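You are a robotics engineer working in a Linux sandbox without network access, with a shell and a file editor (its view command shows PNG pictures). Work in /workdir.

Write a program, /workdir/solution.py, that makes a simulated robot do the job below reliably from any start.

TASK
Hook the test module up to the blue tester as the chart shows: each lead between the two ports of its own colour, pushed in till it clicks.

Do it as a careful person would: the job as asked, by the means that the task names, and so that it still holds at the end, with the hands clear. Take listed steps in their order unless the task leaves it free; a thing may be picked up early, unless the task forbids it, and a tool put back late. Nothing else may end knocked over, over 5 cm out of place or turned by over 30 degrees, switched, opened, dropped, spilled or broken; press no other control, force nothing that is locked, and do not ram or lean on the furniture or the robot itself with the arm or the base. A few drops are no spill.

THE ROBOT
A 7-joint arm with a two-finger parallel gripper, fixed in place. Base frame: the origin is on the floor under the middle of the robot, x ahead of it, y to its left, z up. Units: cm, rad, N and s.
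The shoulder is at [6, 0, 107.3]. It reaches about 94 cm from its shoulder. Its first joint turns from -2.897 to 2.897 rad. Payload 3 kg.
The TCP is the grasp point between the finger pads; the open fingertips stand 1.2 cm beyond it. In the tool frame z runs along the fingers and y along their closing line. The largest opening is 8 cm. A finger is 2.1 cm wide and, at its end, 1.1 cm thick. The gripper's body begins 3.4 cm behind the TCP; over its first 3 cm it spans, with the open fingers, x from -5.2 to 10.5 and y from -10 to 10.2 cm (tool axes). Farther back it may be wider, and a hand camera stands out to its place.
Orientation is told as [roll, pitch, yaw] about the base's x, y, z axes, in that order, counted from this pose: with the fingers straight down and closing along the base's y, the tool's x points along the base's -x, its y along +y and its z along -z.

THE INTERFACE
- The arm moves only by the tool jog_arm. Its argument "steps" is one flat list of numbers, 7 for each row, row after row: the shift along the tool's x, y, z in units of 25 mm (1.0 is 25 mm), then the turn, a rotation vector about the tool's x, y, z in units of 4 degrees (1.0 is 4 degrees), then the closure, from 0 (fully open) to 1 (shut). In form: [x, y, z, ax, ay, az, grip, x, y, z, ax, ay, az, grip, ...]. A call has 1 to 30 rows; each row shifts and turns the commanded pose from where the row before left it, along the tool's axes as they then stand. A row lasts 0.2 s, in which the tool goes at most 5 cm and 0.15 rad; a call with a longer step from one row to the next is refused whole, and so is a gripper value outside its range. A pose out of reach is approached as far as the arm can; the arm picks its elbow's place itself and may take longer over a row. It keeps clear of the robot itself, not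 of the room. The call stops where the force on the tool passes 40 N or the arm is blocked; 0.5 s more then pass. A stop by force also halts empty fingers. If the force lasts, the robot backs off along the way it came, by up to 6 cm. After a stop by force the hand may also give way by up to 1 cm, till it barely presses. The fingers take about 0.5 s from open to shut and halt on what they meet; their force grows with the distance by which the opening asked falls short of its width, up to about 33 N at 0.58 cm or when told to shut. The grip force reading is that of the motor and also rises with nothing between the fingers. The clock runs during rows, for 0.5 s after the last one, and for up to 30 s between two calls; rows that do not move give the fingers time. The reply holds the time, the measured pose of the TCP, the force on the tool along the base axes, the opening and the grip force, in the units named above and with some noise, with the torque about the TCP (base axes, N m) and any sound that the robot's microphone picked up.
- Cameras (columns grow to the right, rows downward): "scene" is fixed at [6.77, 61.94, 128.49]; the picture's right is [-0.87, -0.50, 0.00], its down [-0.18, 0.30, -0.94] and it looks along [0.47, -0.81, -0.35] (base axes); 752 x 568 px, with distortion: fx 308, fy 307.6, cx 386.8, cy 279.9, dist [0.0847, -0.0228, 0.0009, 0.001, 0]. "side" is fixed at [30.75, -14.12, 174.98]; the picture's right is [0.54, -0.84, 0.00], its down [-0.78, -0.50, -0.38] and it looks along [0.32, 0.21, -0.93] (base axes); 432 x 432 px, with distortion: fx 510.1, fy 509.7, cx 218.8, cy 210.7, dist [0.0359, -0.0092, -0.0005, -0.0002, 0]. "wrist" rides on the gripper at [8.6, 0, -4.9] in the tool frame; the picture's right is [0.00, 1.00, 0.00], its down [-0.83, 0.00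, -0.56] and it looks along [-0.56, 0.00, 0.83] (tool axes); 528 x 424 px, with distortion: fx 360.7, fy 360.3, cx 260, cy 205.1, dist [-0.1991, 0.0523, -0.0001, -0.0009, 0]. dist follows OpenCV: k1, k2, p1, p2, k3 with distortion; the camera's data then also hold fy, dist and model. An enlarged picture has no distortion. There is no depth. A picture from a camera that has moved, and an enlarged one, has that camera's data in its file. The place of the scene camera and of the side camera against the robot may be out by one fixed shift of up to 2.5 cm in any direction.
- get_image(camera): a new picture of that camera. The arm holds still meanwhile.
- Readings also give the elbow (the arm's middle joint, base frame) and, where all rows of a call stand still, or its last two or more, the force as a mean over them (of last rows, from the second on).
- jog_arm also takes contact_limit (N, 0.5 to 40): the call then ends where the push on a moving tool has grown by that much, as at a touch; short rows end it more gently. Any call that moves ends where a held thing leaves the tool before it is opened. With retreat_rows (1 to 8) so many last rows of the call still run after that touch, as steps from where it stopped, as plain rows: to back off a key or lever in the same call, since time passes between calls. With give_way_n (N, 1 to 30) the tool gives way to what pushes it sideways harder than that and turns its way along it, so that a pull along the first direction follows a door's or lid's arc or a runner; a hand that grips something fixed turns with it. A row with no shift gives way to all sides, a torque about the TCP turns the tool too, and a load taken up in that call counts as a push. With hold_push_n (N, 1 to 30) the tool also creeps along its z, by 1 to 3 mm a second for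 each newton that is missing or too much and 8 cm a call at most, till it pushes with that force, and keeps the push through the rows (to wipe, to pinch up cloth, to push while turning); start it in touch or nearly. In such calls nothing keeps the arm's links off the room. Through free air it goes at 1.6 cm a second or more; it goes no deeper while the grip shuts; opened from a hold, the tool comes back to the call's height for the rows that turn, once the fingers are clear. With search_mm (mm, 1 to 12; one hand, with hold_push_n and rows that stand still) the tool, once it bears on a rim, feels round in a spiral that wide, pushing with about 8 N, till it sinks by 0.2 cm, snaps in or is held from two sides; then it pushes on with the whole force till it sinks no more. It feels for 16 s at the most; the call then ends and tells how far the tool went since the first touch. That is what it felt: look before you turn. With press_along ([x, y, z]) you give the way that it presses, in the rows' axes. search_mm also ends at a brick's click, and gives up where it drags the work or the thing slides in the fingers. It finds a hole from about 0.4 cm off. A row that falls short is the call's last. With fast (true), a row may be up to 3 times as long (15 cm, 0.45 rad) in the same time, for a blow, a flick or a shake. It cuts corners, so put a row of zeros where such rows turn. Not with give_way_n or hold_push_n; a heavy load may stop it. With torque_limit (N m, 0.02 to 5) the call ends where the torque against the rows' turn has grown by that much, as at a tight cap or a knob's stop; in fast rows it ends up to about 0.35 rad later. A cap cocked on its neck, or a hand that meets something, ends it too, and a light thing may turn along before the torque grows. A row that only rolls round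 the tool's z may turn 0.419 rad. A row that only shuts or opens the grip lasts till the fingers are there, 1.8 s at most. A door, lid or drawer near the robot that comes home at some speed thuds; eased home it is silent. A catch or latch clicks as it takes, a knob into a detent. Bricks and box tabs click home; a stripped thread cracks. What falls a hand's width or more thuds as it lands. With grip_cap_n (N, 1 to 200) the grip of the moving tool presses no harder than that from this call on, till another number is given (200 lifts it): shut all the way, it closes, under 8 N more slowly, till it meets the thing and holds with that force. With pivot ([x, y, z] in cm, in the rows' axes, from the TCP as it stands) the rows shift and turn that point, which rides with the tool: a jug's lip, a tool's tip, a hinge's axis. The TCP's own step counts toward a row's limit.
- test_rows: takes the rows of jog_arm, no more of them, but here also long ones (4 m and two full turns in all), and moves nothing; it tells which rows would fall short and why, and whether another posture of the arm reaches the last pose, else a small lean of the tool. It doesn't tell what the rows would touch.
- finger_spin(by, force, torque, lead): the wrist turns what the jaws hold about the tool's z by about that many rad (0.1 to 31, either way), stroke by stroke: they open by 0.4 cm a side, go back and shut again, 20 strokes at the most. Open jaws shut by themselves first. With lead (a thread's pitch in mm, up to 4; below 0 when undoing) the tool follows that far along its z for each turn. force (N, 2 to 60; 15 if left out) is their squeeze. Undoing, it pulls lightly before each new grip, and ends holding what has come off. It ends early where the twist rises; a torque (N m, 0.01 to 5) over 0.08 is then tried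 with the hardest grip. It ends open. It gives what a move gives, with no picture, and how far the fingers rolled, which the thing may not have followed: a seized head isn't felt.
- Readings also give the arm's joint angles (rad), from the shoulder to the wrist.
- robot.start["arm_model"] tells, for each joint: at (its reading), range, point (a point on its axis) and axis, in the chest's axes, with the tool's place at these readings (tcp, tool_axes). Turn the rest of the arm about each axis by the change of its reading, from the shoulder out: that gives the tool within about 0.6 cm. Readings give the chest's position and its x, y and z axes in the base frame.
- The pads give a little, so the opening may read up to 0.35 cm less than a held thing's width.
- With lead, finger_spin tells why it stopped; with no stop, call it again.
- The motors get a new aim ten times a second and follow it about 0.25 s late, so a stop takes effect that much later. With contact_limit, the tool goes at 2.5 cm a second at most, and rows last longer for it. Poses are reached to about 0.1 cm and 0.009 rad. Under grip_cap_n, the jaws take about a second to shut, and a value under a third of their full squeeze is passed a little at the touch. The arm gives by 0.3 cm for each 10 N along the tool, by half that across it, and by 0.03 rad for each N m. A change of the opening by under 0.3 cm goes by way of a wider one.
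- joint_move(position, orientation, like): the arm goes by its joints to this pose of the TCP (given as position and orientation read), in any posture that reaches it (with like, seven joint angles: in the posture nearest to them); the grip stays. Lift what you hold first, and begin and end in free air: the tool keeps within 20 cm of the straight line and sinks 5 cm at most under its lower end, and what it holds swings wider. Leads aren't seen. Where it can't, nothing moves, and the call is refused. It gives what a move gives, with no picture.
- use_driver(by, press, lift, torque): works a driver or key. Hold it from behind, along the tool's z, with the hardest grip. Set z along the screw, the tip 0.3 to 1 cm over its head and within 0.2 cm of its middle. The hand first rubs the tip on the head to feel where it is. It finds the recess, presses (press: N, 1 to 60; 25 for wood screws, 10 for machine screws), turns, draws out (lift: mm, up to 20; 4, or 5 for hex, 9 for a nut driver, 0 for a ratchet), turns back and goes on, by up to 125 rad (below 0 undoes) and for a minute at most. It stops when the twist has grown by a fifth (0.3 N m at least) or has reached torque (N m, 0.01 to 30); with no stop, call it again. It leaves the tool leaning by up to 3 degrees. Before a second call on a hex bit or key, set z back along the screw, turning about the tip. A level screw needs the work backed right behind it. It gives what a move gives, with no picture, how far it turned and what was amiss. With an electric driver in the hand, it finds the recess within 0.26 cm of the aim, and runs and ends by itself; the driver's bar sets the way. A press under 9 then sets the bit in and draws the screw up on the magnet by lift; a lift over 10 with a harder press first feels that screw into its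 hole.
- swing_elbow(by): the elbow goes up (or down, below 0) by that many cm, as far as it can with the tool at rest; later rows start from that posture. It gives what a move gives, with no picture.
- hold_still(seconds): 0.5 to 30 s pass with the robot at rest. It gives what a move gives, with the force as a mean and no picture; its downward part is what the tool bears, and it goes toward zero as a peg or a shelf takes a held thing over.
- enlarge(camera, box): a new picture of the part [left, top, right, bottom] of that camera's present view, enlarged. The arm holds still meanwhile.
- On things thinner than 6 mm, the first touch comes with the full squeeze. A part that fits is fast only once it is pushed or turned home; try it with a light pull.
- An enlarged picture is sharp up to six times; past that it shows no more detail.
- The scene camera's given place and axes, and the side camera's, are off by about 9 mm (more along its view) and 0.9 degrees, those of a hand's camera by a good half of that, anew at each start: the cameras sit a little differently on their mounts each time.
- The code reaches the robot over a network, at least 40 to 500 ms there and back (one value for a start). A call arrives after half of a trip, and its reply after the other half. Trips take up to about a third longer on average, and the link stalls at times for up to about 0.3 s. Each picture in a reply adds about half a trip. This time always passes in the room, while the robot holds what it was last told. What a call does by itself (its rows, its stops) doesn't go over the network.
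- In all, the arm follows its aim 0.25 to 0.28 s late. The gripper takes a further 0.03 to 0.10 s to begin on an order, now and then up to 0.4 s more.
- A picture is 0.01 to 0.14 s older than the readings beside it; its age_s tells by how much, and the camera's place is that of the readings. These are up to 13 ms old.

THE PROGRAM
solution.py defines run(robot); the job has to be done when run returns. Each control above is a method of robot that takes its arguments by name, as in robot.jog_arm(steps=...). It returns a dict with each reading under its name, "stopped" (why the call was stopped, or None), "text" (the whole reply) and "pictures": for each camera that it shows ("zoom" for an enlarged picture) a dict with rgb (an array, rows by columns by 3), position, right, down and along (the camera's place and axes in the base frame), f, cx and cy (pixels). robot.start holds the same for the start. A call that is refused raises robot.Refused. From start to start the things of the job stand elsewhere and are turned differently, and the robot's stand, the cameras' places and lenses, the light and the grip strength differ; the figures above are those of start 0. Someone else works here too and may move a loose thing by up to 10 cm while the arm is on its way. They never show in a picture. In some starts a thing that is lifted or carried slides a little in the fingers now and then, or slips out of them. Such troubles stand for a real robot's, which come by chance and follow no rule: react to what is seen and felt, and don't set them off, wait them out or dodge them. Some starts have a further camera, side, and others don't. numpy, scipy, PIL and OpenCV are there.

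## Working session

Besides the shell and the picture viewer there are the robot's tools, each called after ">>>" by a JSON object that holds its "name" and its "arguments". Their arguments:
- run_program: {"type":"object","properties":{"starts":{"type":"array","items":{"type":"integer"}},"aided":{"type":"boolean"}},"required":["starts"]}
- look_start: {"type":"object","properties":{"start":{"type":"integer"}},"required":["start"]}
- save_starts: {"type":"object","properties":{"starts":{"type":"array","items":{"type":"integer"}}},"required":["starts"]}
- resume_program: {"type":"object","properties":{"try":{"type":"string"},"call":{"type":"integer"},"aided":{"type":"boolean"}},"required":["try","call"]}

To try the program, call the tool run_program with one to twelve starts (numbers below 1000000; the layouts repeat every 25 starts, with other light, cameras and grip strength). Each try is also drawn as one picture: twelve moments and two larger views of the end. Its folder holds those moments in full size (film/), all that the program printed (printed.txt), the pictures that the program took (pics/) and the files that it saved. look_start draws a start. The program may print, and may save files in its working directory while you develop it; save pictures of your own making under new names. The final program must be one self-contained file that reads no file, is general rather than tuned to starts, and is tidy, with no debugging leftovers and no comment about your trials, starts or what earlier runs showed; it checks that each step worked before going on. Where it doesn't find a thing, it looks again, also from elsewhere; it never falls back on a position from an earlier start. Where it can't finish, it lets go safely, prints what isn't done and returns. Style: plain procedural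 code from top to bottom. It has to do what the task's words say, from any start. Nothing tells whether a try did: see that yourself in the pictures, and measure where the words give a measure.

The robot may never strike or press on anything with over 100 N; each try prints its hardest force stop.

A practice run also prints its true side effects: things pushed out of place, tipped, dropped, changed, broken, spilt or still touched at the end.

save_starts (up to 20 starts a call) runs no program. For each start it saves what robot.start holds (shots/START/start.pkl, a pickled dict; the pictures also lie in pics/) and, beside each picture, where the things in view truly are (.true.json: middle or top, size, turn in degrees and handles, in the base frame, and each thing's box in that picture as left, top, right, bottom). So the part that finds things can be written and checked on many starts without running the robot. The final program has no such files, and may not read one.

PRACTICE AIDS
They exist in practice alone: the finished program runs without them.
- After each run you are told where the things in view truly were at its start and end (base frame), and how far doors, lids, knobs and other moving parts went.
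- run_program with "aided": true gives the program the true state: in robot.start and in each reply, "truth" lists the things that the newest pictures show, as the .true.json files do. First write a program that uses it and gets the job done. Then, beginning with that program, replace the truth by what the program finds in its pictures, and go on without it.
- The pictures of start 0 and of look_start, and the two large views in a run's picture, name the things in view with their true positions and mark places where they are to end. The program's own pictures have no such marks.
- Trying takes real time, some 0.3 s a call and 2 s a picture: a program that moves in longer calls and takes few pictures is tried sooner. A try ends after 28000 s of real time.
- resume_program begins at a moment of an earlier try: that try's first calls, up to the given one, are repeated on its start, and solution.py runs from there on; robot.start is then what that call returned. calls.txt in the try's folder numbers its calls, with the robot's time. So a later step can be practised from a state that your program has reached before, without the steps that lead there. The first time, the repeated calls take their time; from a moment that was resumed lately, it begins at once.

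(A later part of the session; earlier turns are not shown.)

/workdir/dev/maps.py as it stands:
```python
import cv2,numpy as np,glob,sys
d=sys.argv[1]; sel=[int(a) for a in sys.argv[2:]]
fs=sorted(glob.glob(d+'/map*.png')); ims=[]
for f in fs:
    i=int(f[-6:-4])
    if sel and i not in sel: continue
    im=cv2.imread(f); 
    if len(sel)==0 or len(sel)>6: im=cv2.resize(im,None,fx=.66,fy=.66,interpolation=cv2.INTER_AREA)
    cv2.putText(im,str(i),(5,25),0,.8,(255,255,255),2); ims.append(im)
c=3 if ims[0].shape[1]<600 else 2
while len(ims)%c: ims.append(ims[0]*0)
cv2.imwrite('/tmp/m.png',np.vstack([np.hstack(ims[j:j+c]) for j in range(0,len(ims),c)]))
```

```bash
cd /workdir; sed -n 283,500p dev/p3.py
```

```text
            continue
        if in_reach(job, [(position, axes), (over, axes), (middle + 9.0 * UP, next_axes)]):
            return SimpleNamespace(cost=cost, position=position, over=over, axes=axes, middle=middle, heading=heading)
        unreachable += 1
        if unreachable > 40:
            break
    return None


def plan_plugging(job, plug):
    grasp = plan_grasp(job, plug, plugging_grips(job, plug))
    box = job.boxes[plug.port[0]]
    if grasp is None or not wrist_can_turn(grasp, port_place(box, plug.colour), frame(box.heading)):
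        return None
    grasp.cost += 3.0 * plug.covered
    return grasp


def plan_shift(job, plug):
    """The grasp that is best for laying a plug down in a better place, or None."""
    kinds = collections.defaultdict(list)
    for grip in shifting_grips(job, plug):
        kinds[abs(grip.turn) > 90, grip.part == "lead"].append(grip)
    best = None
    for grasp in sorted(filter(None, (plan_grasp(job, plug, grips) for grips in kinds.values())), key=lambda grasp: grasp.cost):
        rest = plan_rest(job, grasp) if best is None or grasp.cost < best.cost else None
        if rest and (best is None or grasp.cost + 0.3 * rest.cost < best.cost):
            best, best.cost = grasp, grasp.cost + 0.3 * rest.cost
    return best


def rate_strokes(job, plug):
    """Ways to draw a plug's lead off the boxes, as (cost, place, its radius, way, across, length)."""
    fixed = fixed_blocks(job)
    box = min(job.boxes.values(), key=lambda box: clearance(plug.middle[None], [box_block(box)]))
    line = np.vstack([plug_points(plug, [[x, 0.0, 0.0] for x in (2.2, 1.2, 0.2, -0.8, -1.8)]),
                      [place for place, _ in plug.lead[:36]]])
    line[:, 2] = job.bench
    hooks = [(1.0, -2, plug.heading, BODY_RADIUS[plug.colour])] * plug.seen
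    hooks += [(0.08 * abs(index - 3), index, plug.lead[index][1], 0.28) for index in range(1, min(len(plug.lead), 30), 2)]
    strokes = []
    for (hook_cost, index, heading, radius), swing in itertools.product(hooks, (0, -30, 30, -60, 60)):
        place, way = line[index + 5], ahead(box.heading + 180.0 + swing)
        across = leftward(heading) * np.sign(leftward(heading) @ way)
        beyond = np.arange(len(line)) - index - 5
        follows = np.where(beyond < 0, np.maximum(0.3, 1.0 + beyond / 14.0), 1.0 - beyond / 12.0)
        reach = np.arange(-0.25, 14.0, 0.5)
        field = line[:, None] + reach[:, None] * way
        lying = on_map(job, job.others_lying[plug.colour], field) * np.where(beyond < 5, 1.0, 0.3)[:, None]
        for length in (2.5, 4.0, 5.5, 7.5, 10.0):
            if across @ way < 0.6 or gap_to_edge(job, place + length * way) < 7.0:
                break
            gap = clearance((place + length * way)[None], fixed)
            moved = np.where(follows > 0, length * follows, -9.0)[:, None]
            track = [place + x * way + y * np.cross(UP, way) for x in np.arange(-3.0, length, 0.5) for y in (-1.2, 0.0, 1.2)]
            cost = (hook_cost + 0.008 * abs(swing) + 2.0 * (1.0 - across @ way)
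                    + 0.9 * max(0.0, GRIP_GAP - gap) + 0.15 * max(0.0, 12.5 - gap)
                    + 0.2 * np.sum(lying * (reach < moved + 0.8)) + 0.08 * np.sum(lying * (reach < moved + 3.2))
                    + 0.5 * on_map(job, job.others_hanging[plug.colour], track).sum())
            strokes.append((cost, place, radius, way, across, length))
    return box, strokes


def plan_rake(job, plug):
    """A stroke of the shut fingers that draws a plug's lead away from the boxes, or None.

    The hand rights itself on the way, as fingers that lean over a lead would wedge it on the bench.
    """
    fixed, loose = fixed_blocks(job), plug_blocks(job.plugs)
    box, strokes = rate_strokes(job, plug)
    strokes = [(cost + 0.005 * abs(turn) + 0.012 * tilt + 0.7 - gap, place, radius + gap, way, across, length + gap, turn, tilt)
               for cost, place, radius, way, across, length in strokes
               for turn in (0, -30, 30) for tilt in (5.0, 14.0, 23.0, 31.0) for gap in (0.7, 0.2)]
    shut = hand_points(0.0)
    best = None
    for cost, place, offset, way, across, length, turn, tilt in sorted(strokes, key=lambda stroke: stroke[0]):
        if best and cost >= best.cost:
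            break
        poses = []
        for distance, steepness in ((0.0, tilt), (min(0.13 * tilt, 3.5, length - 0.1), 5.0), (length, 5.0)):
            axes = hand_axes(box.heading + turn, steepness)
            tips = shut[shut[:, 2] > 1.0] @ axes.T
            low = tips[:, 2].min()
            position = place + distance * way - (np.max(tips @ across - 0.5 * (tips[:, 2] - low)) + offset) * across
            poses.append((np.r_[position[:2], job.bench + 0.12 - low], axes))
        points = poses[0][0] + shut @ poses[0][1].T
        if clearance(points, fixed) < 0.1 or clearance(points, loose) < 0:
            continue
        cost += 2.0 * times_failed(job, *poses[0])
        cost += 10.0 * on_map(job, job.others_lying[plug.colour], points[shut[:, 2] > 1.0]).mean()
        if (best is None or cost < best.cost) and way_is_clear(job, poses, shut, 0.1) and in_reach(job, poses):
            best = SimpleNamespace(cost=cost, poses=poses, way=way, plug=plug)
    return best


def plan_detour(job, plug, ready, axes):
    """A place out in front of the port by way of which a slack lead is laid in a plain bow, or None."""
    ends = ports_in_use(job, plug.colour) + [other.middle for other in other_plugs(job, plug) if other.colour == plug.colour]
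    if not ends or outward_of(job, plug.port, plug.middle) < 9.0:
        return None
    for depth in np.arange(22.0, 5.0, -2.0):
        place = np.r_[(ready - depth * ahead(job.boxes[plug.port[0]].heading))[:2], job.bench + 12.0]
        if np.linalg.norm(place - ends[0]) < LEAD_LENGTH - 8.0 and gap_to_edge(job, place) > 4.0:
            joints = posture_for(job, place, axes)
            if joints is not None and joints[1] > 0.15:
                return place
    return None


# ---------------------------------------------------------------- handling the plugs

def rise_clear(job, height=20.0):
    position, axes = np.r_[job.aim[0][:2], job.bench + height], job.aim[1]
    if job.tcp[2] < position[2] - 0.5 and not go(job, position, axes) and job.tcp[2] < position[2] - 4.0:
        travel(job, position, axes)


def let_go(job, opening, way=UP):
    set_opening(job, opening)
    go(job, job.aim[0] + 2.5 * way, job.aim[1], step=1.5)
    rise_clear(job)


def is_holding(job, grasp):
    body, lead = 2 * BODY_RADIUS[grasp.plug.colour], 2 * LEAD_RADIUS[grasp.plug.colour]
    least, most = dict(body=(body - 0.32, body + 0.04), boot=(0.06, 0.95), lead=(0.06, lead + 0.1))[grasp.grip.part]
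    return least < job.reply["opening"] < most


def hover(job, position, axes, opening):
    """Bring the hand high over a pose.

    It is turned less far if the wrist demands it, and keeps far enough out for the upper arm to
    lean forward, as the arm would else twist into a joint's stop on the way down.
    """
    for out, turn in itertools.product((0.0, 4.0, 8.0, 12.0, 16.0), (0.0, 15.0, -15.0, 30.0, -30.0)):
        pose = (position + 21.0 * UP + out * ahead(bearing_of(position)), frame(turn) @ axes)
        joints = posture_for(job, *pose)
        if joints is not None and joints[1] > 0.12:
            arrived = travel(job, *pose)
            job.grip = 1.0 - opening / 8.0
            return arrived
    return False


def close_in(job, grasp):
    """Look at a plug twice on the way down to it; returns the grasp planned anew, or None if it is gone."""
    rough = plug = grasp.plug
    grips = [grip for grip in grasp.grips if abs(wrap(grip.turn - grasp.grip.turn)) < 20.0]
    views = []
    for height, slack in ((9.0, (2.0, 2.0, 0.05, 20.0, 1.0)), (4.0, (2.0, 2.0, 0.15, 20.0, 5.0))):
        job.grip = 1.0 - grasp.opening / 8.0
        if not go(job, grasp.position + height * UP, grasp.axes, step=3.0):
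            return None
        views.append(photograph(job))
        guess = make_plug(plug.colour, np.r_[plug.middle[:2], rough.middle[2]], plug.heading)
        plug = fit_plug(job, views, guess, slack)
        print(f'  look q{plug.quality:.2f} d{((plug.middle-rough.middle)@frame(plug.heading)).round(2)} h{plug.heading-rough.heading:.1f} r{plug.rise:.1f}')  # DBG
        if len(views) == 2 and abs(plug.middle[2] - rough.middle[2]) < 0.17 and abs(plug.rise) < 6.0:
            plug = fit_plug(job, views, guess, (2.0, 2.0, 0.01, 20.0, 0.05))
        plug.port, plug.covered, plug.lead = rough.port, rough.covered, rough.lead
        grasp = plan_grasp(job, plug, grips) if plug.quality > 0.45 else None
        if grasp is None:
            return None
    return grasp


def take_hold(job, grasp):
    """Come down on a plug or its lead and shut the fingers; returns the grasp as made, or None."""
    if not hover(job, grasp.position, grasp.axes, grasp.opening):
        return None
    if grasp.grip.part != "lead":
        grasp = close_in(job, grasp)
    elif not follow(job, [(grasp.position + height * UP, grasp.axes) for height in (13.0, 6.0)], step=3.0):
        return None
    if grasp is None:
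        return None
    if abs(job.reply["opening"] - grasp.opening) > 0.2:
        set_opening(job, grasp.opening)
    above = grasp.position + 2.4 * UP
    if not go(job, above, grasp.axes, step=1.0, contact_limit=8.0):
        print('  early touch', (job.tcp - grasp.position).round(2), job.reply['wrist_force'])  # DBG
        return None
    trim(job, above, grasp.axes)
    if go(job, job.aim[0] - 2.4 * UP, job.aim[1], step=0.4, contact_limit=5.0):
        trim(job, grasp.position, grasp.axes, 0.14)
    elif job.tcp[2] > grasp.position[2] + 0.25:
        print('  touch', (job.tcp - grasp.position).round(2), job.reply['wrist_force'], grasp.grip.turn, grasp.grip.tilt, grasp.opening)  # DBG
        return None
    set_opening(job, 0.0)
    print(f'  grip {job.reply["opening"]} {((job.tcp-grasp.position)@frame(grasp.plug.heading)).round(2)} F{job.reply["wrist_force"]} c{grasp.cost:.1f} {grasp.grip.part}{grasp.grip.behind:.0f} turn {grasp.grip.turn} tilt {grasp.grip.tilt} op {grasp.opening} cov {grasp.plug.covered}')  # DBG
    if not is_holding(job, grasp):
        set_opening(job, grasp.opening)
        return None
    return grasp


def pick_up(job, plan):
    """Take hold as planned and note how the plug sits in the hand; a pose that fails is remembered."""
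    grasp = take_hold(job, plan)
    if grasp is None:
        job.failed.append((plan.position, plan.axes))
        return None
    plug = grasp.plug
    grasp.held = job.axes.T @ (plug.middle - job.tcp) * [1.0, 0.0, 1.0]
    grasp.tilt = np.degrees(np.arcsin(-job.axes[2, 0])) - plug.rise
    grasp.plug_axes = job.axes.T @ frame(grasp.heading, plug.rise)
    return grasp


def carry(job, grasp, over, axes, detour=None):
    """Take a held plug to a pose in the air, or as much higher as the boxes demand; returns whether it got there."""
    points = hand_points(2.0)
    if grasp.grip.part == "body":
        corners = np.array(list(itertools.product(*zip(*plug_block(grasp.plug)[2:]))))
        points = np.vstack([points, grasp.held + corners @ grasp.plug_axes.T])
    backward = -job.aim[1] @ grasp.plug_axes[:, 0]
    if grasp.plug.covered:
```

>>> {"name": "run_program", "arguments": {"starts": [201,206,213,216,219,215,202,204,210,211,212,224]}}

```text
start 201: the program ran to its end; ended at 760 s after 455 calls; force stops 0; side effects: none; picture: runs/016_start201/film.png
truly, at the start (base frame, cm): red lead middle [39.1, 39.2, 74.4]; red plug middle [19.1, 61.3, 75.0], turned -143.0 degrees; red plug middle [59.1, 17.1, 75.0], turned -142.0 degrees; black lead middle [46.1, 41.6, 74.4]; black plug middle [24.8, 62.4, 75.0], turned -140.0 degrees; black plug middle [67.4, 20.7, 75.0], turned -139.0 degrees; yellow lead middle [50.3, 44.2, 74.3]; yellow plug middle [30.2, 65.7, 74.8], turned 45.0 degrees; yellow plug middle [70.4, 22.7, 74.8], turned 45.0 degrees; blue lead middle [55.1, 46.3, 74.3]; blue plug middle [35.6, 68.4, 74.8], turned 43.0 degrees; blue plug middle [74.5, 24.2, 74.8], turned 43.0 degrees
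truly, at the end (base frame, cm): red lead middle [38.5, 50.4, 76.4]; red plug middle [36.1, 70.6, 78.8], turned 15.0 degrees; red plug middle [61.3, 48.7, 78.8], turned -61.0 degrees; black lead middle [43.0, 45.0, 76.2]; black plug middle [41.1, 65.6, 78.8], turned 71.0 degrees; black plug middle [64.4, 44.1, 78.8], turned -120.0 degrees; yellow lead middle [50.9, 38.5, 76.2]; yellow plug middle [45.9, 60.6, 78.8], turned 19.0 degrees; yellow plug middle [73.6, 30.1, 78.7], turned -58.0 degrees; blue lead middle [48.0, 39.6, 75.8]; blue plug middle [50.8, 55.6, 78.8], turned 24.0 degrees; blue plug middle [67.4, 39.3, 78.8], turned -138.0 degrees; blue tester middle [75.0, 44.5, 80.5], turned -56.0 degrees; test module middle [49.2, 68.9, 78.4], turned -45.0 degrees; wiring chart middle [76.3, 75.9, 87.3], turned -44.0 degrees
All done 757.9 15

start 206: the program ran to its end; ended at 1406 s after 759 calls; force stops 0; side effects: none; picture: runs/016_start206/film.png
truly, at the start (base frame, cm): red lead middle [31.1, 55.8, 74.4]; red plug middle [13.5, 79.8, 75.0], turned -134.0 degrees; red plug middle [48.5, 31.7, 75.0], turned -136.0 degrees; black lead middle [38.7, 47.4, 74.6]; black plug middle [16.8, 66.9, 75.0], turned -166.0 degrees; black plug middle [60.2, 27.4, 75.0], turned -147.0 degrees; yellow lead middle [41.1, 53.8, 74.3]; yellow plug middle [21.0, 75.4, 74.8], turned 45.0 degrees; yellow plug middle [61.4, 32.4, 74.8], turned 45.0 degrees; blue lead middle [45.8, 57.1, 74.3]; blue plug middle [24.5, 77.5, 74.8], turned 48.0 degrees; blue plug middle [67.1, 36.7, 74.8], turned 48.0 degrees
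truly, at the end (base frame, cm): red lead middle [32.4, 56.0, 76.4]; red plug middle [28.0, 75.9, 78.8], turned 36.0 degrees; red plug middle [54.3, 57.4, 78.8], turned -20.0 degrees; black lead middle [39.8, 47.5, 75.2]; black plug middle [33.3, 71.4, 78.8], turned 41.0 degrees; black plug middle [60.9, 27.6, 75.0], turned -143.0 degrees; yellow lead middle [39.6, 46.1, 75.4]; yellow plug middle [38.4, 66.6, 78.8], turned 137.0 degrees; yellow plug middle [56.3, 23.7, 74.8], turned 32.0 degrees; blue lead middle [43.4, 42.5, 75.3]; blue plug middle [43.7, 62.0, 78.8], turned 43.0 degrees; blue plug middle [66.2, 33.5, 74.9], turned 5.0 degrees; blue tester middle [68.7, 56.3, 80.5], turned -43.0 degrees; test module middle [41.1, 75.2, 78.4], turned -40.0 degrees; wiring chart middle [78.1, 77.1, 87.3], turned -46.0 degrees
NOT done too many attempts ['black in the tester', 'blue in the tester', 'yellow in the tester']

start 213: the program ran to its end; ended at 1383 s after 645 calls; force stops 0; side effects: none; picture: runs/016_start213/film.png
truly, at the start (base frame, cm): red lead middle [32.2, 39.7, 74.4]; red plug middle [13.3, 62.6, 75.0], turned -60.0 degrees; red plug middle [52.4, 17.8, 75.0], turned -145.0 degrees; black lead middle [19.7, 41.1, 74.4]; black plug middle [-1.4, 62.2, 75.0], turned -141.0 degrees; black plug middle [40.8, 20.1, 75.0], turned -140.0 degrees; yellow lead middle [26.2, 54.6, 74.4]; yellow plug middle [7.9, 77.2, 74.8], turned 33.0 degrees; yellow plug middle [50.2, 40.7, 74.9], turned -1.0 degrees; blue lead middle [26.8, 50.9, 74.4]; blue plug middle [2.9, 68.1, 74.8], turned 55.0 degrees; blue plug middle [50.5, 33.6, 74.8], turned 49.0 degrees; blue tester middle [56.3, 47.7, 80.5], turned -41.0 degrees
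truly, at the end (base frame, cm): red lead middle [21.4, 47.2, 76.1]; red plug middle [14.4, 68.4, 78.8], turned 57.0 degrees; red plug middle [42.0, 48.1, 78.8], turned -146.0 degrees; black lead middle [24.2, 43.9, 76.3]; black plug middle [19.8, 64.0, 78.8], turned 89.0 degrees; black plug middle [46.2, 44.5, 78.8], turned -136.0 degrees; yellow lead middle [30.2, 41.2, 75.2]; yellow plug middle [25.0, 59.3, 78.7], turned 140.0 degrees; yellow plug middle [52.3, 24.6, 74.8], turned 52.0 degrees; blue lead middle [28.2, 42.8, 76.7]; blue plug middle [30.4, 54.9, 78.8], turned -137.0 degrees; blue plug middle [50.2, 40.7, 78.8], turned -42.0 degrees; blue tester middle [56.3, 47.7, 80.5], turned -41.0 degrees; wiring chart middle [58.6, 73.5, 87.3], turned -45.0 degrees; test module middle [27.6, 67.9, 78.4], turned -40.0 degrees
NOT done too many attempts ['yellow in the tester']

start 216: the program ran to its end; ended at 793 s after 466 calls; force stops 0; side effects: none; picture: runs/016_start216/film.png
truly, at the start (base frame, cm): red lead middle [55.2, 11.9, 74.7]; red plug middle [57.3, 41.7, 75.0], turned 177.0 degrees; red plug middle [54.9, -17.9, 75.0], turned 0.0 degrees; black lead middle [56.3, -7.3, 74.7]; black plug middle [51.4, 21.9, 75.0], turned 175.0 degrees; black plug middle [60.8, -36.5, 75.0], turned 166.0 degrees; yellow lead middle [54.3, -3.6, 74.4]; yellow plug middle [69.3, 20.6, 74.9], turned -119.0 degrees; yellow plug middle [52.1, -31.1, 74.8], turned 18.0 degrees; blue lead middle [63.4, 2.0, 74.3]; blue plug middle [64.6, 31.4, 74.8], turned 2.0 degrees; blue plug middle [62.3, -27.5, 74.8], turned 4.0 degrees
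truly, at the end (base frame, cm): red lead middle [53.7, 14.0, 76.4]; red plug middle [68.5, 28.8, 78.8], turned 99.0 degrees; red plug middle [67.5, -1.6, 78.8], turned 82.0 degrees; black lead middle [54.0, 6.1, 76.1]; black plug middle [69.5, 21.8, 78.8], turned -15.0 degrees; black plug middle [66.6, -7.2, 78.8], turned -98.0 degrees; yellow lead middle [56.1, -2.8, 75.9]; yellow plug middle [70.4, 15.0, 78.8], turned 165.0 degrees; yellow plug middle [63.8, -23.7, 78.8], turned -99.0 degrees; blue lead middle [62.5, -2.7, 75.6]; blue plug middle [71.4, 8.1, 78.8], turned -83.0 degrees; blue plug middle [62.6, -26.1, 74.8], turned 161.0 degrees; test module middle [78.0, 19.7, 78.4], turned -81.0 degrees
NOT done no loose plug can be found and reached ['blue in the tester']

start 219: the program ran to its end; ended at 607 s after 356 calls; force stops 0; side effects: none; picture: runs/016_start219/film.png
truly, at the start (base frame, cm): red lead middle [40.8, 39.7, 74.4]; red plug middle [21.0, 62.0, 75.0], turned -144.0 degrees; red plug middle [60.7, 17.5, 75.0], turned -142.0 degrees; black lead middle [36.7, 49.2, 74.4]; black plug middle [15.4, 70.1, 75.0], turned -143.0 degrees; black plug middle [57.2, 27.6, 75.0], turned -148.0 degrees; yellow lead middle [45.2, 43.6, 74.3]; yellow plug middle [25.1, 65.1, 74.8], turned 46.0 degrees; yellow plug middle [65.4, 22.1, 74.8], turned 45.0 degrees; blue lead middle [46.1, 53.7, 74.3]; blue plug middle [24.8, 74.1, 74.8], turned 48.0 degrees; blue plug middle [67.4, 33.4, 74.8], turned 48.0 degrees
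truly, at the end (base frame, cm): red lead middle [31.5, 60.1, 76.5]; red plug middle [30.5, 80.4, 78.8], turned 47.0 degrees; red plug middle [53.6, 57.4, 78.8], turned -62.0 degrees; black lead middle [34.9, 55.4, 76.2]; black plug middle [35.0, 75.0, 78.8], turned 46.0 degrees; black plug middle [56.8, 52.8, 78.8], turned -137.0 degrees; yellow lead middle [43.6, 46.9, 75.8]; yellow plug middle [39.2, 69.4, 78.7], turned 29.0 degrees; yellow plug middle [65.8, 38.6, 78.8], turned -83.0 degrees; blue lead middle [41.5, 45.6, 75.8]; blue plug middle [43.6, 64.0, 78.7], turned -4.0 degrees; blue plug middle [59.6, 47.9, 78.8], turned -176.0 degrees; blue tester middle [67.3, 53.1, 80.5], turned -56.0 degrees; test module middle [43.4, 77.4, 78.4], turned -50.0 degrees; wiring chart middle [67.5, 88.0, 87.3], turned -42.0 degrees
All done 604.2 10

start 215: the program ran to its end; ended at 807 s after 487 calls; force stops 0; side effects: none; picture: runs/016_start215/film.png
truly, at the start (base frame, cm): red lead middle [28.7, 54.5, 74.5]; red plug middle [7.4, 75.0, 75.0], turned -156.0 degrees; red plug middle [54.6, 41.2, 75.0], turned -69.0 degrees; black lead middle [33.5, 40.6, 74.4]; black plug middle [13.8, 63.0, 75.0], turned -148.0 degrees; black plug middle [53.7, 18.8, 75.0], turned -143.0 degrees; yellow lead middle [42.4, 43.5, 74.3]; yellow plug middle [21.7, 64.5, 74.8], turned 49.0 degrees; yellow plug middle [63.2, 22.6, 74.8], turned 50.0 degrees; blue lead middle [39.3, 52.6, 74.3]; blue plug middle [17.7, 72.7, 74.8], turned 49.0 degrees; blue plug middle [60.8, 32.5, 74.8], turned 49.0 degrees; blue tester middle [63.7, 47.6, 80.5], turned -52.0 degrees
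truly, at the end (base frame, cm): red lead middle [29.2, 54.0, 76.2]; red plug middle [29.1, 75.6, 78.8], turned 79.0 degrees; red plug middle [49.8, 50.9, 78.8], turned -92.0 degrees; black lead middle [33.1, 49.7, 76.4]; black plug middle [34.6, 71.2, 78.8], turned 9.0 degrees; black plug middle [53.1, 46.4, 78.8], turned -103.0 degrees; yellow lead middle [42.8, 42.3, 75.8]; yellow plug middle [39.7, 66.4, 78.7], turned 42.0 degrees; yellow plug middle [63.2, 33.0, 78.8], turned -169.0 degrees; blue lead middle [38.1, 45.3, 76.4]; blue plug middle [45.0, 61.9, 78.8], turned -41.0 degrees; blue plug middle [56.4, 41.9, 78.8], turned -51.0 degrees; test module middle [42.3, 75.1, 78.4], turned -40.0 degrees; wiring chart middle [64.1, 83.1, 87.3], turned -49.0 degrees; blue tester middle [63.7, 47.6, 80.5], turned -52.0 degrees
All done 806.1 16

start 202: the program ran to its end; ended at 1355 s after 781 calls; force stops 1, the hardest at 40 N; side effects: none; picture: runs/016_start202/film.png
truly, at the start (base frame, cm): red lead middle [56.7, 1.4, 74.4]; red plug middle [55.6, 31.2, 75.0], turned 177.0 degrees; red plug middle [57.8, -28.4, 75.0], turned 178.0 degrees; black lead middle [62.4, 8.9, 74.4]; black plug middle [62.9, 38.7, 75.0], turned 174.0 degrees; black plug middle [61.9, -20.9, 75.0], turned 174.0 degrees; yellow lead middle [65.9, 19.3, 74.3]; yellow plug middle [67.2, 48.7, 74.8], turned 0.0 degrees; yellow plug middle [64.6, -10.2, 74.8], turned -1.0 degrees; blue lead middle [67.5, 12.1, 74.3]; blue plug middle [68.2, 41.5, 74.8], turned 1.0 degrees; blue plug middle [66.7, -17.4, 74.8], turned 1.0 degrees
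truly, at the end (base frame, cm): red lead middle [62.5, 24.4, 77.1]; red plug middle [73.8, 39.5, 78.8], turned -92.0 degrees; red plug middle [79.5, 8.4, 78.7], turned -109.0 degrees; black lead middle [61.6, 18.3, 76.9]; black plug middle [73.5, 32.5, 78.8], turned -49.0 degrees; black plug middle [78.2, 3.0, 78.8], turned -107.0 degrees; yellow lead middle [62.6, 8.9, 75.8]; yellow plug middle [72.9, 25.5, 78.8], turned -50.0 degrees; yellow plug middle [73.3, -13.1, 78.8], turned -107.0 degrees; blue lead middle [53.1, 18.5, 64.8]; blue plug middle [72.4, 18.5, 78.6], turned -53.0 degrees; blue plug middle [48.7, 18.0, 38.4], turned 149.0 degrees; test module middle [81.2, 28.7, 78.4], turned -92.0 degrees; blue tester middle [85.3, -4.8, 80.5], turned -105.0 degrees
NOT done too many attempts ['blue in the tester']

start 204: the program ran to its end; ended at 866 s after 475 calls; force stops 0; side effects: none; picture: runs/016_start204/film.png
truly, at the start (base frame, cm): red lead middle [39.1, 39.4, 74.4]; red plug middle [16.4, 58.8, 75.0], turned -136.0 degrees; red plug middle [61.7, 20.0, 75.0], turned -134.0 degrees; black lead middle [46.0, 44.2, 74.4]; black plug middle [24.8, 65.1, 75.0], turned -136.0 degrees; black plug middle [67.9, 24.1, 75.0], turned -132.0 degrees; yellow lead middle [38.0, 59.2, 74.4]; yellow plug middle [18.5, 81.2, 74.8], turned 41.0 degrees; yellow plug middle [57.4, 37.4, 74.8], turned 31.0 degrees; blue lead middle [43.0, 53.6, 74.6]; blue plug middle [21.0, 73.1, 74.8], turned 39.0 degrees; blue plug middle [64.8, 33.8, 74.8], turned -135.0 degrees
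truly, at the end (base frame, cm): red lead middle [29.0, 56.8, 76.3]; red plug middle [29.2, 78.8, 78.8], turned 66.0 degrees; red plug middle [49.7, 52.6, 78.8], turned -135.0 degrees; black lead middle [33.4, 52.1, 76.1]; black plug middle [34.6, 74.3, 78.8], turned 73.0 degrees; black plug middle [53.0, 48.1, 78.7], turned -147.0 degrees; yellow lead middle [43.0, 45.4, 76.0]; yellow plug middle [39.6, 69.4, 78.8], turned 64.0 degrees; yellow plug middle [63.1, 34.7, 78.8], turned 113.0 degrees; blue lead middle [41.3, 43.6, 76.2]; blue plug middle [44.8, 64.8, 78.8], turned -41.0 degrees; blue plug middle [56.2, 43.5, 78.8], turned -52.0 degrees; blue tester middle [63.6, 49.3, 80.5], turned -52.0 degrees; wiring chart middle [72.1, 75.5, 87.3], turned -44.0 degrees; test module middle [42.4, 78.0, 78.4], turned -41.0 degrees
All done 865.6 15

start 210: the program ran to its end; ended at 1002 s after 498 calls; force stops 0; side effects: none; picture: runs/016_start210/film.png
truly, at the start (base frame, cm): red lead middle [20.2, 54.0, 74.5]; red plug middle [3.6, 78.7, 75.0], turned -138.0 degrees; red plug middle [37.1, 29.5, 75.0], turned -152.0 degrees; black lead middle [40.6, 44.4, 74.7]; black plug middle [16.7, 62.1, 75.0], turned -124.0 degrees; black plug middle [61.7, 23.6, 75.0], turned 36.0 degrees; yellow lead middle [27.0, 51.2, 74.3]; yellow plug middle [4.9, 70.8, 74.8], turned 55.0 degrees; yellow plug middle [49.0, 31.6, 74.8], turned 54.0 degrees; blue lead middle [33.6, 51.8, 74.3]; blue plug middle [11.7, 71.5, 74.8], turned 54.0 degrees; blue plug middle [56.5, 33.4, 74.8], turned 59.0 degrees
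truly, at the end (base frame, cm): red lead middle [19.7, 55.2, 76.6]; red plug middle [16.2, 74.4, 78.8], turned -41.0 degrees; red plug middle [43.2, 55.4, 78.8], turned -61.0 degrees; black lead middle [24.0, 50.1, 76.2]; black plug middle [21.4, 69.7, 78.8], turned 95.0 degrees; black plug middle [46.0, 50.5, 78.8], turned -104.0 degrees; yellow lead middle [31.1, 43.2, 76.3]; yellow plug middle [26.4, 64.9, 78.8], turned 29.0 degrees; yellow plug middle [54.2, 35.9, 78.8], turned -60.0 degrees; blue lead middle [29.9, 43.3, 75.9]; blue plug middle [31.6, 60.3, 78.8], turned -14.0 degrees; blue plug middle [48.6, 45.6, 78.8], turned -60.0 degrees; blue tester middle [56.5, 50.3, 80.5], turned -59.0 degrees; test module middle [29.3, 73.4, 78.4], turned -42.0 degrees; wiring chart middle [56.8, 83.8, 87.3], turned -40.0 degrees
All done 1001.2 16

start 211: the program ran to its end; ended at 895 s after 514 calls; force stops 0; side effects: none; picture: runs/016_start211/film.png
truly, at the start (base frame, cm): red lead middle [24.6, 38.8, 74.4]; red plug middle [3.2, 59.5, 75.0], turned -140.0 degrees; red plug middle [46.0, 18.0, 75.0], turned -138.0 degrees; black lead middle [23.1, 54.1, 74.4]; black plug middle [6.4, 78.7, 75.0], turned -154.0 degrees; black plug middle [40.0, 29.5, 75.0], turned -152.0 degrees; yellow lead middle [35.2, 43.8, 74.3]; yellow plug middle [16.8, 66.8, 74.8], turned 38.0 degrees; yellow plug middle [54.6, 21.6, 74.8], turned 45.0 degrees; blue lead middle [42.9, 45.5, 74.3]; blue plug middle [22.8, 67.1, 74.8], turned 45.0 degrees; blue plug middle [63.0, 24.0, 74.8], turned 45.0 degrees; blue tester middle [56.7, 49.2, 80.5], turned -50.0 degrees
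truly, at the end (base frame, cm): red lead middle [21.5, 53.9, 76.2]; red plug middle [19.7, 75.4, 78.8], turned -70.0 degrees; red plug middle [42.6, 51.9, 78.8], turned -149.0 degrees; black lead middle [25.3, 49.7, 76.4]; black plug middle [24.9, 70.7, 78.8], turned 127.0 degrees; black plug middle [46.2, 47.7, 78.8], turned -149.0 degrees; yellow lead middle [35.3, 42.7, 75.8]; yellow plug middle [30.0, 65.9, 78.7], turned 20.0 degrees; yellow plug middle [56.8, 34.6, 78.8], turned -176.0 degrees; blue lead middle [32.9, 41.3, 76.0]; blue plug middle [35.2, 61.3, 78.8], turned -37.0 degrees; blue plug middle [49.6, 43.1, 78.8], turned -50.0 degrees; test module middle [32.8, 74.5, 78.4], turned -41.0 degrees; blue tester middle [56.7, 49.2, 80.5], turned -50.0 degrees; wiring chart middle [67.8, 75.4, 87.3], turned -46.0 degrees
All done 892.7 16

start 212: the program ran to its end; ended at 1605 s after 802 calls; force stops 0; side effects: none; picture: runs/016_start212/film.png
truly, at the start (base frame, cm): red lead middle [31.4, 55.0, 74.4]; red plug middle [11.9, 77.4, 75.0], turned -145.0 degrees; red plug middle [51.0, 32.5, 75.0], turned -143.0 degrees; black lead middle [36.7, 42.3, 74.4]; black plug middle [14.3, 62.0, 75.0], turned -137.0 degrees; black plug middle [59.1, 22.6, 75.0], turned -136.0 degrees; yellow lead middle [37.3, 57.5, 74.4]; yellow plug middle [17.0, 78.9, 74.8], turned 47.0 degrees; yellow plug middle [55.0, 34.3, 74.9], turned -64.0 degrees; blue lead middle [42.5, 49.9, 74.3]; blue plug middle [21.0, 70.0, 74.8], turned 49.0 degrees; blue plug middle [64.1, 30.0, 74.8], turned 43.0 degrees
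truly, at the end (base frame, cm): red lead middle [31.6, 56.0, 76.7]; red plug middle [29.2, 77.4, 78.8], turned 63.0 degrees; red plug middle [53.3, 54.4, 78.8], turned -123.0 degrees; black lead middle [35.9, 51.7, 76.8]; black plug middle [34.6, 72.9, 78.7], turned 55.0 degrees; black plug middle [57.0, 50.2, 78.8], turned -141.0 degrees; yellow lead middle [26.2, 51.1, 68.6]; yellow plug middle [39.5, 68.0, 78.7], turned -21.0 degrees; yellow plug middle [22.0, 44.8, 44.9], turned -170.0 degrees; blue lead middle [40.1, 48.8, 76.1]; blue plug middle [45.0, 63.7, 78.7], turned -36.0 degrees; blue plug middle [60.5, 45.9, 78.8], turned -124.0 degrees; test module middle [42.4, 76.8, 78.4], turned -40.0 degrees; blue tester middle [67.5, 52.0, 80.5], turned -48.0 degrees
NOT done too many attempts ['yellow in the tester']

start 224: the program ran to its end; ended at 608 s after 374 calls; force stops 1, the hardest at 40 N; side effects: none; picture: runs/016_start224/film.png
truly, at the start (base frame, cm): red lead middle [34.2, 43.3, 74.4]; red plug middle [13.7, 65.0, 75.0], turned -147.0 degrees; red plug middle [54.7, 21.8, 75.0], turned -142.0 degrees; black lead middle [38.0, 54.2, 74.4]; black plug middle [19.2, 77.4, 75.0], turned -151.0 degrees; black plug middle [56.3, 30.7, 75.0], turned -151.0 degrees; yellow lead middle [54.3, 44.2, 74.6]; yellow plug middle [26.8, 53.3, 74.8], turned 71.0 degrees; yellow plug middle [76.1, 26.5, 74.8], turned -147.0 degrees; blue lead middle [52.0, 45.8, 74.3]; blue plug middle [30.9, 66.3, 74.8], turned 44.0 degrees; blue plug middle [73.0, 25.3, 74.8], turned 46.0 degrees
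truly, at the end (base frame, cm): red lead middle [34.2, 55.8, 76.2]; red plug middle [34.7, 78.1, 78.8], turned 22.0 degrees; red plug middle [54.3, 50.7, 78.8], turned -119.0 degrees; black lead middle [38.8, 50.8, 76.1]; black plug middle [39.4, 72.9, 78.8], turned 40.0 degrees; black plug middle [58.3, 46.7, 78.8], turned -96.0 degrees; yellow lead middle [48.9, 43.9, 76.0]; yellow plug middle [44.1, 67.7, 78.8], turned -46.0 degrees; yellow plug middle [69.7, 34.3, 78.8], turned -46.0 degrees; blue lead middle [45.7, 42.0, 75.9]; blue plug middle [48.7, 62.5, 78.7], turned -43.0 degrees; blue plug middle [61.9, 42.3, 78.8], turned -46.0 degrees; blue tester middle [68.6, 48.8, 80.5], turned -46.0 degrees; test module middle [47.7, 75.9, 78.4], turned -47.0 degrees; wiring chart middle [78.1, 77.5, 87.3], turned -48.0 degrees
All done 607.2 12
```

```bash
cd /workdir; cat runs/016_start206/log.txt | cut -c1-260 | grep -v look; python dev/maps.py runs/016_start206
```

```text
DBG calib [13, 15] 0.118 [(array([63.54, 50.85, 78.83]), np.float64(47.16)), (array([36.89, 70.24, 78.85]), np.float64(49.64))]
   opt sh m-blue 0.0+6.3   opt ra m-blue 0.5+4.7   opt sh m-red 1.5+0.8   opt sh m-yellow 1.5+3.6   opt ra m-yellow 2.0+2.2
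0 shift module red t 52.7 8 / 8
  grip 1.91 [ 0.03 -0.05  0.06] F[0.1, -0.5, -0.9] c0.1 body0 turn 0 tilt 4.0 op 3.8 cov False
  carry h0.0 False True None 1.91 F[-0.4, -0.5, -0.4]
   opt sh m-blue 0.0+6.3   opt ra m-blue 0.5+4.6   opt sh m-yellow 1.5+3.6   opt ra m-yellow 2.0+1.5
1 rake module yellow t 102.8 8 / 8
  rake down [ 0.07 -0.12  0.13] False 5 [-3. -1.  0.]
  rake end [ 0.11 -0.11  0.02] False [0.7, -1.1, 0.1]
   opt sh m-blue 0.0+6.3   opt ra m-blue 0.5+3.3   opt sh m-yellow 1.5+2.7
2 rake module blue t 136.8 8 / 8
  rake down [ 0.01 -0.07  0.11] False 31 [-3. -3. -0.]
  rake end [0.09 0.02 0.06] False [-0.2, 0.6, -0.1]
   opt sh m-blue 0.0+6.2   opt sh m-yellow 1.5+2.7   opt ra m-blue 2.5+3.0   opt ra m-yellow 4.0+2.0
3 shift module yellow t 167.7 8 / 8
  grip 0.31 [ 0.01 -0.05  0.06] F[0.3, -0.2, 0.1] c2.7 lead6 turn -45 tilt 4.0 op 5.2 cov False
  carry h0.0 False True None 0.31 F[0.4, -1.1, -0.2]
   opt sh m-blue 0.0+3.5   opt ra m-blue 2.5+1.8
4 shift module blue t 212.1 8 / 8
  grip 0.42 [-0.07 -0.06  0.01] F[-0.4, 0.0, -0.3] c3.5 lead8 turn -60 tilt 17.0 op 7.2 cov False
  carry h0.0 False True None 0.39 F[-0.8, -0.7, -0.2]
   opt pl m-blue 0.0+0.6
5 plug_in module blue t 257.6 8 / 8
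  grip 1.57 [ 0.11 -0.04 -0.08] F[-0.2, -0.5, -0.5] c0.6 body1 turn 0 tilt 30.0 op 3.5 cov False
  carry h0.0 True True None 1.57 F[0.5, 0.2, 0.2]
  push False 0.60:6 0.55:6 0.49:8 0.43:11 0.25:10 0.14:11 snaps 1
   opt pl m-yellow 0.0+0.0
6 plug_in module yellow t 317.6 7 / 7
  grip 1.55 [-0.01 -0.   -0.07] F[0.4, 1.6, -0.2] c0.0 body1 turn 0 tilt 20.0 op 3.5 cov False
  carry h0.0 True True None 1.55 F[0.7, 0.2, -1.1]
  push False 0.61:4 0.56:7 0.44:8 0.37:11 0.15:9 0.06:9 snaps 1
   opt pl m-black 0.0+0.0
7 plug_in module black t 377.2 6 / 6
  grip 1.92 [-0.05  0.03  0.08] F[0.2, 0.9, 0.2] c0.0 body1 turn 0 tilt 20.0 op 3.8 cov False
  carry h0.0 False True None 1.92 F[0.9, 0.6, -0.5]
  push True 1.33:1 1.29:3 1.05:2 0.93:4 0.77:4 0.59:4 0.52:6 0.42:9 0.39:11 0.34:14 0.12:12 -0.07:12 snaps 1
   opt pl m-red 0.0+0.0
8 plug_in module red t 430.3 5 / 5
  grip 1.93 [ 0.05 -0.03 -0.04] F[0.2, 1.4, 0.5] c0.0 body1 turn 0 tilt 20.0 op 3.8 cov False
  carry h0.0 True True None 1.93 F[0.4, -0.6, 0.3]
  push False 0.67:3 0.55:7 0.51:9 0.44:11 0.38:14 0.13:12 -0.06:14 snaps 1
   opt pl t-red 0.2+0.0
9 plug_in tester red t 486.1 4 / 4
  grip 1.89 [0.   0.08 0.1 ] F[0.5, 0.5, 0.2] c0.0 body1 turn 0 tilt 30.0 op 3.8 cov False
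  carry h0.0 True True None 1.89 F[0.0, 0.2, -1.2]
  push False 0.72:4 0.63:6 0.58:8 0.57:12 0.53:16 0.52:17 0.47:24  search [-0.42 -0.04  0.22] op 1.89 snaps 0
  failed at [ 0.29  0.2  -0.23] None 1.89
  carry h0.0 False True None 1.89 F[0.3, -0.7, -0.1]
   opt sh t-blue 1.5+1.5   opt pl t-red 2.0+0.0
10 plug_in tester red t 572.6 4 / 4
  grip 1.93 [ 0.08  0.06 -0.01] F[-0.2, -0.3, -0.1] c0.0 body1 turn 0 tilt 30.0 op 3.8 cov False
  carry h0.0 True True None 1.93 F[-0.2, 0.8, 0.3]
  push False 0.69:5 0.61:7 0.55:9 0.49:15 0.46:17 0.43:24  search [-0.36 -0.06  0.27] op 1.93 snaps 0
  failed at [ 0.37 -0.4   0.1 ] None 1.93
  carry h0.0 False True None 1.93 F[0.4, -0.8, 0.4]
   opt sh t-blue 1.5+1.5   opt sh t-red 2.0+0.3
11 shift tester red t 662.9 4 / 4
  grip 1.94 [0.01 0.08 0.1 ] F[-0.1, 0.5, 0.0] c0.1 body0 turn 0 tilt 4.0 op 3.8 cov False
  carry h0.0 False True None 1.94 F[0.2, -0.2, -1.0]
   opt pl t-red 4.0+0.1   opt sh t-red 4.0+0.5
12 plug_in tester red t 706.9 4 / 4
  grip 1.91 [-0.04  0.05 -0.04] F[0.5, 0.0, 0.1] c0.1 body1 turn 0 tilt 30.0 op 3.8 cov False
  carry h0.0 False True None 1.91 F[-0.3, -0.8, -0.7]
  push True 1.48:1 1.47:7 1.47:9 1.30:3 1.01:5 0.95:6 0.76:6 0.73:10 0.73:11 0.68:17 0.62:19 0.61:26  search [-0.37  0.04  0.53] op 1.91 snaps 0
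  failed at [ 0.17 -0.07  0.11] None 1.91
  carry h0.0 False True None 1.91 F[0.1, 0.3, 0.3]
   opt sh t-red 4.0+0.5
13 shift tester red t 785.0 4 / 4
  grip 1.9 [0.01 0.04 0.01] F[-0.3, 0.1, 0.4] c0.1 body0 turn 0 tilt 4.0 op 3.8 cov False
  carry h0.0 False True None 1.9 F[0.2, 0.7, -1.0]
   opt ra t-red 5.0+2.3   opt pl t-red 6.0+0.0   opt sh t-red 6.0+0.7
14 plug_in tester red t 822.1 4 / 4
  grip 1.93 [-0.01 -0.    0.06] F[0.2, 0.2, 0.1] c0.0 body1 turn 0 tilt 30.0 op 3.8 cov False
  carry h0.0 False True None 1.94 F[-1.0, 0.3, 0.3]
  push False 0.54:4 0.43:7 0.40:8 0.33:15 0.32:16 0.26:22  search [-0.21  0.05  0.26] op 1.89 snaps 0
  failed at [0.28 0.25 0.31] None 1.89
  carry h0.0 False True None 1.89 F[-0.3, -0.6, -0.4]
   opt ra t-red 5.0+2.1   opt sh t-red 6.0+0.7
15 shift tester red t 898.7 4 / 4
  grip 1.92 [ 0.08  0.06 -0.05] F[0.4, 1.0, -0.6] c0.4 body0 turn 15 tilt 4.0 op 4.4 cov False
  carry h0.0 False True None 1.92 F[-1.3, 1.7, -1.0]
   opt sh t-yellow 1.5+1.1
16 shift tester yellow t 937.2 4 / 4
  grip 1.54 [ 0.01  0.09 -0.04] F[-0.9, -0.5, 0.2] c0.5 body1 turn -15 tilt 4.0 op 4.1 cov False
  carry h0.0 False True None 1.54 F[0.1, 0.0, -0.6]
   opt ra t-red 5.0+1.4
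17 rake tester red t 978.6 4 / 4
  rake down [ 0.07 -0.15  0.02] False 5 [-1. -3.  0.]
  rake end [ 0.03 -0.03 -0.02] False [0.4, 0.6, 0.4]
   opt ra t-red 7.0+2.0   opt pl t-red 8.0+0.0   opt sh t-red 8.0+0.3
18 plug_in tester red t 1005.5 4 / 4
  grip 1.92 [ 0.12  0.01 -0.04] F[1.2, -0.3, -0.2] c0.0 body1 turn 0 tilt 30.0 op 3.8 cov False
  carry h0.0 True True None 1.92 F[-0.5, -0.7, -0.3]
  push False 0.64:5 0.61:9 0.54:12 0.51:16 0.47:19 0.45:24  search [-0.35 -0.07  0.2 ] op 1.92 snaps 0
  failed at [0.25 0.07 0.23] None 1.92
  carry h0.0 False True None 1.92 F[0.3, -0.5, -0.5]
   opt ra t-red 7.0+2.0   opt sh t-red 8.0+0.3
19 shift tester red t 1091.0 4 / 4
  grip 1.99 [0.05 0.02 0.11] F[0.7, -0.8, 0.7] c0.1 body0 turn 0 tilt 4.0 op 3.8 cov False
  carry h0.0 False True None 1.99 F[-0.6, 0.6, -1.5]
   opt ra t-red 7.0+1.5
20 rake tester red t 1130.0 4 / 4
  rake down [ 0.05 -0.09  0.01] False 5 [-1. -3.  0.]
  rake end [ 0.07 -0.01 -0.01] False [0.6, 0.5, -0.5]
   opt ra t-red 9.0+1.8   opt pl t-red 10.0+0.0   opt sh t-red 10.0+0.2
21 plug_in tester red t 1155.6 4 / 4
  grip 1.9 [ 0.08 -0.01 -0.01] F[-0.4, 0.2, 0.1] c0.0 body1 turn 0 tilt 30.0 op 3.8 cov False
  carry h0.0 False True None 1.9 F[-0.4, -0.3, -0.9]
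  push False 0.64:4 0.57:3 0.50:6 0.46:13 0.43:16 0.39:19 0.36:22  search [-0.32  0.01  0.38] op 1.9 snaps 0
  failed at [ 0.22 -0.46 -0.02] None 1.9
  carry h0.0 False True None 1.9 F[0.3, -0.5, -0.1]
   opt ra t-red 9.0+1.7   opt sh t-red 10.0+0.3
22 shift tester red t 1233.0 4 / 4
  grip 1.93 [-0.11 -0.07  0.01] F[-0.4, 0.4, -0.6] c0.1 body0 turn 0 tilt 4.0 op 3.8 cov False
  carry h0.0 False True None 1.93 F[-0.7, 0.1, 0.3]
   opt ra t-red 9.0+1.0
23 rake tester red t 1272.9 4 / 4
  rake down [ 0.08  0.06 -0.16] False 5 [-2. -2.  0.]
  rake end [ 0.1  -0.02 -0.09] False [-0.5, -0.6, 0.0]
   opt sh t-blue 1.5+1.0
24 shift tester blue t 1300.4 4 / 4
  grip 1.51 [0.02 0.01 0.12] F[0.2, 0.4, 0.2] c0.5 body-1 turn -15 tilt 4.0 op 4.1 cov False
  carry h0.0 False True None 1.51 F[0.5, 0.1, -0.5]
   opt ra t-red 11.0+1.5   opt pl t-red 12.0+0.0   opt sh t-red 12.0+0.3   opt sh t-black 12.0+0.6
25 plug_in tester red t 1338.6 4 / 4
  grip 1.91 [-0.06  0.06  0.06] F[0.1, 0.3, 0.0] c0.0 body1 turn 0 tilt 30.0 op 3.8 cov False
  carry h0.0 True True None 1.91 F[-0.1, -0.6, -0.4]
  push False 0.71:3 0.60:4 0.53:6 0.42:8 0.35:11 0.34:14 0.22:17 0.17:19 0.14:22  STOP stopped in row 4: it sank and bears again, or is held from two sides; the commanded pose is now the measured one [53.61 56.57 80.06] [ 0.515  0.897  0.325  1.66  -0.946  0.1
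  search [ 0.   -0.03  0.15] op 1.91 snaps 1
Not done (too many attempts). Not plugged in: black in the tester, blue in the tester, yellow in the tester.
```

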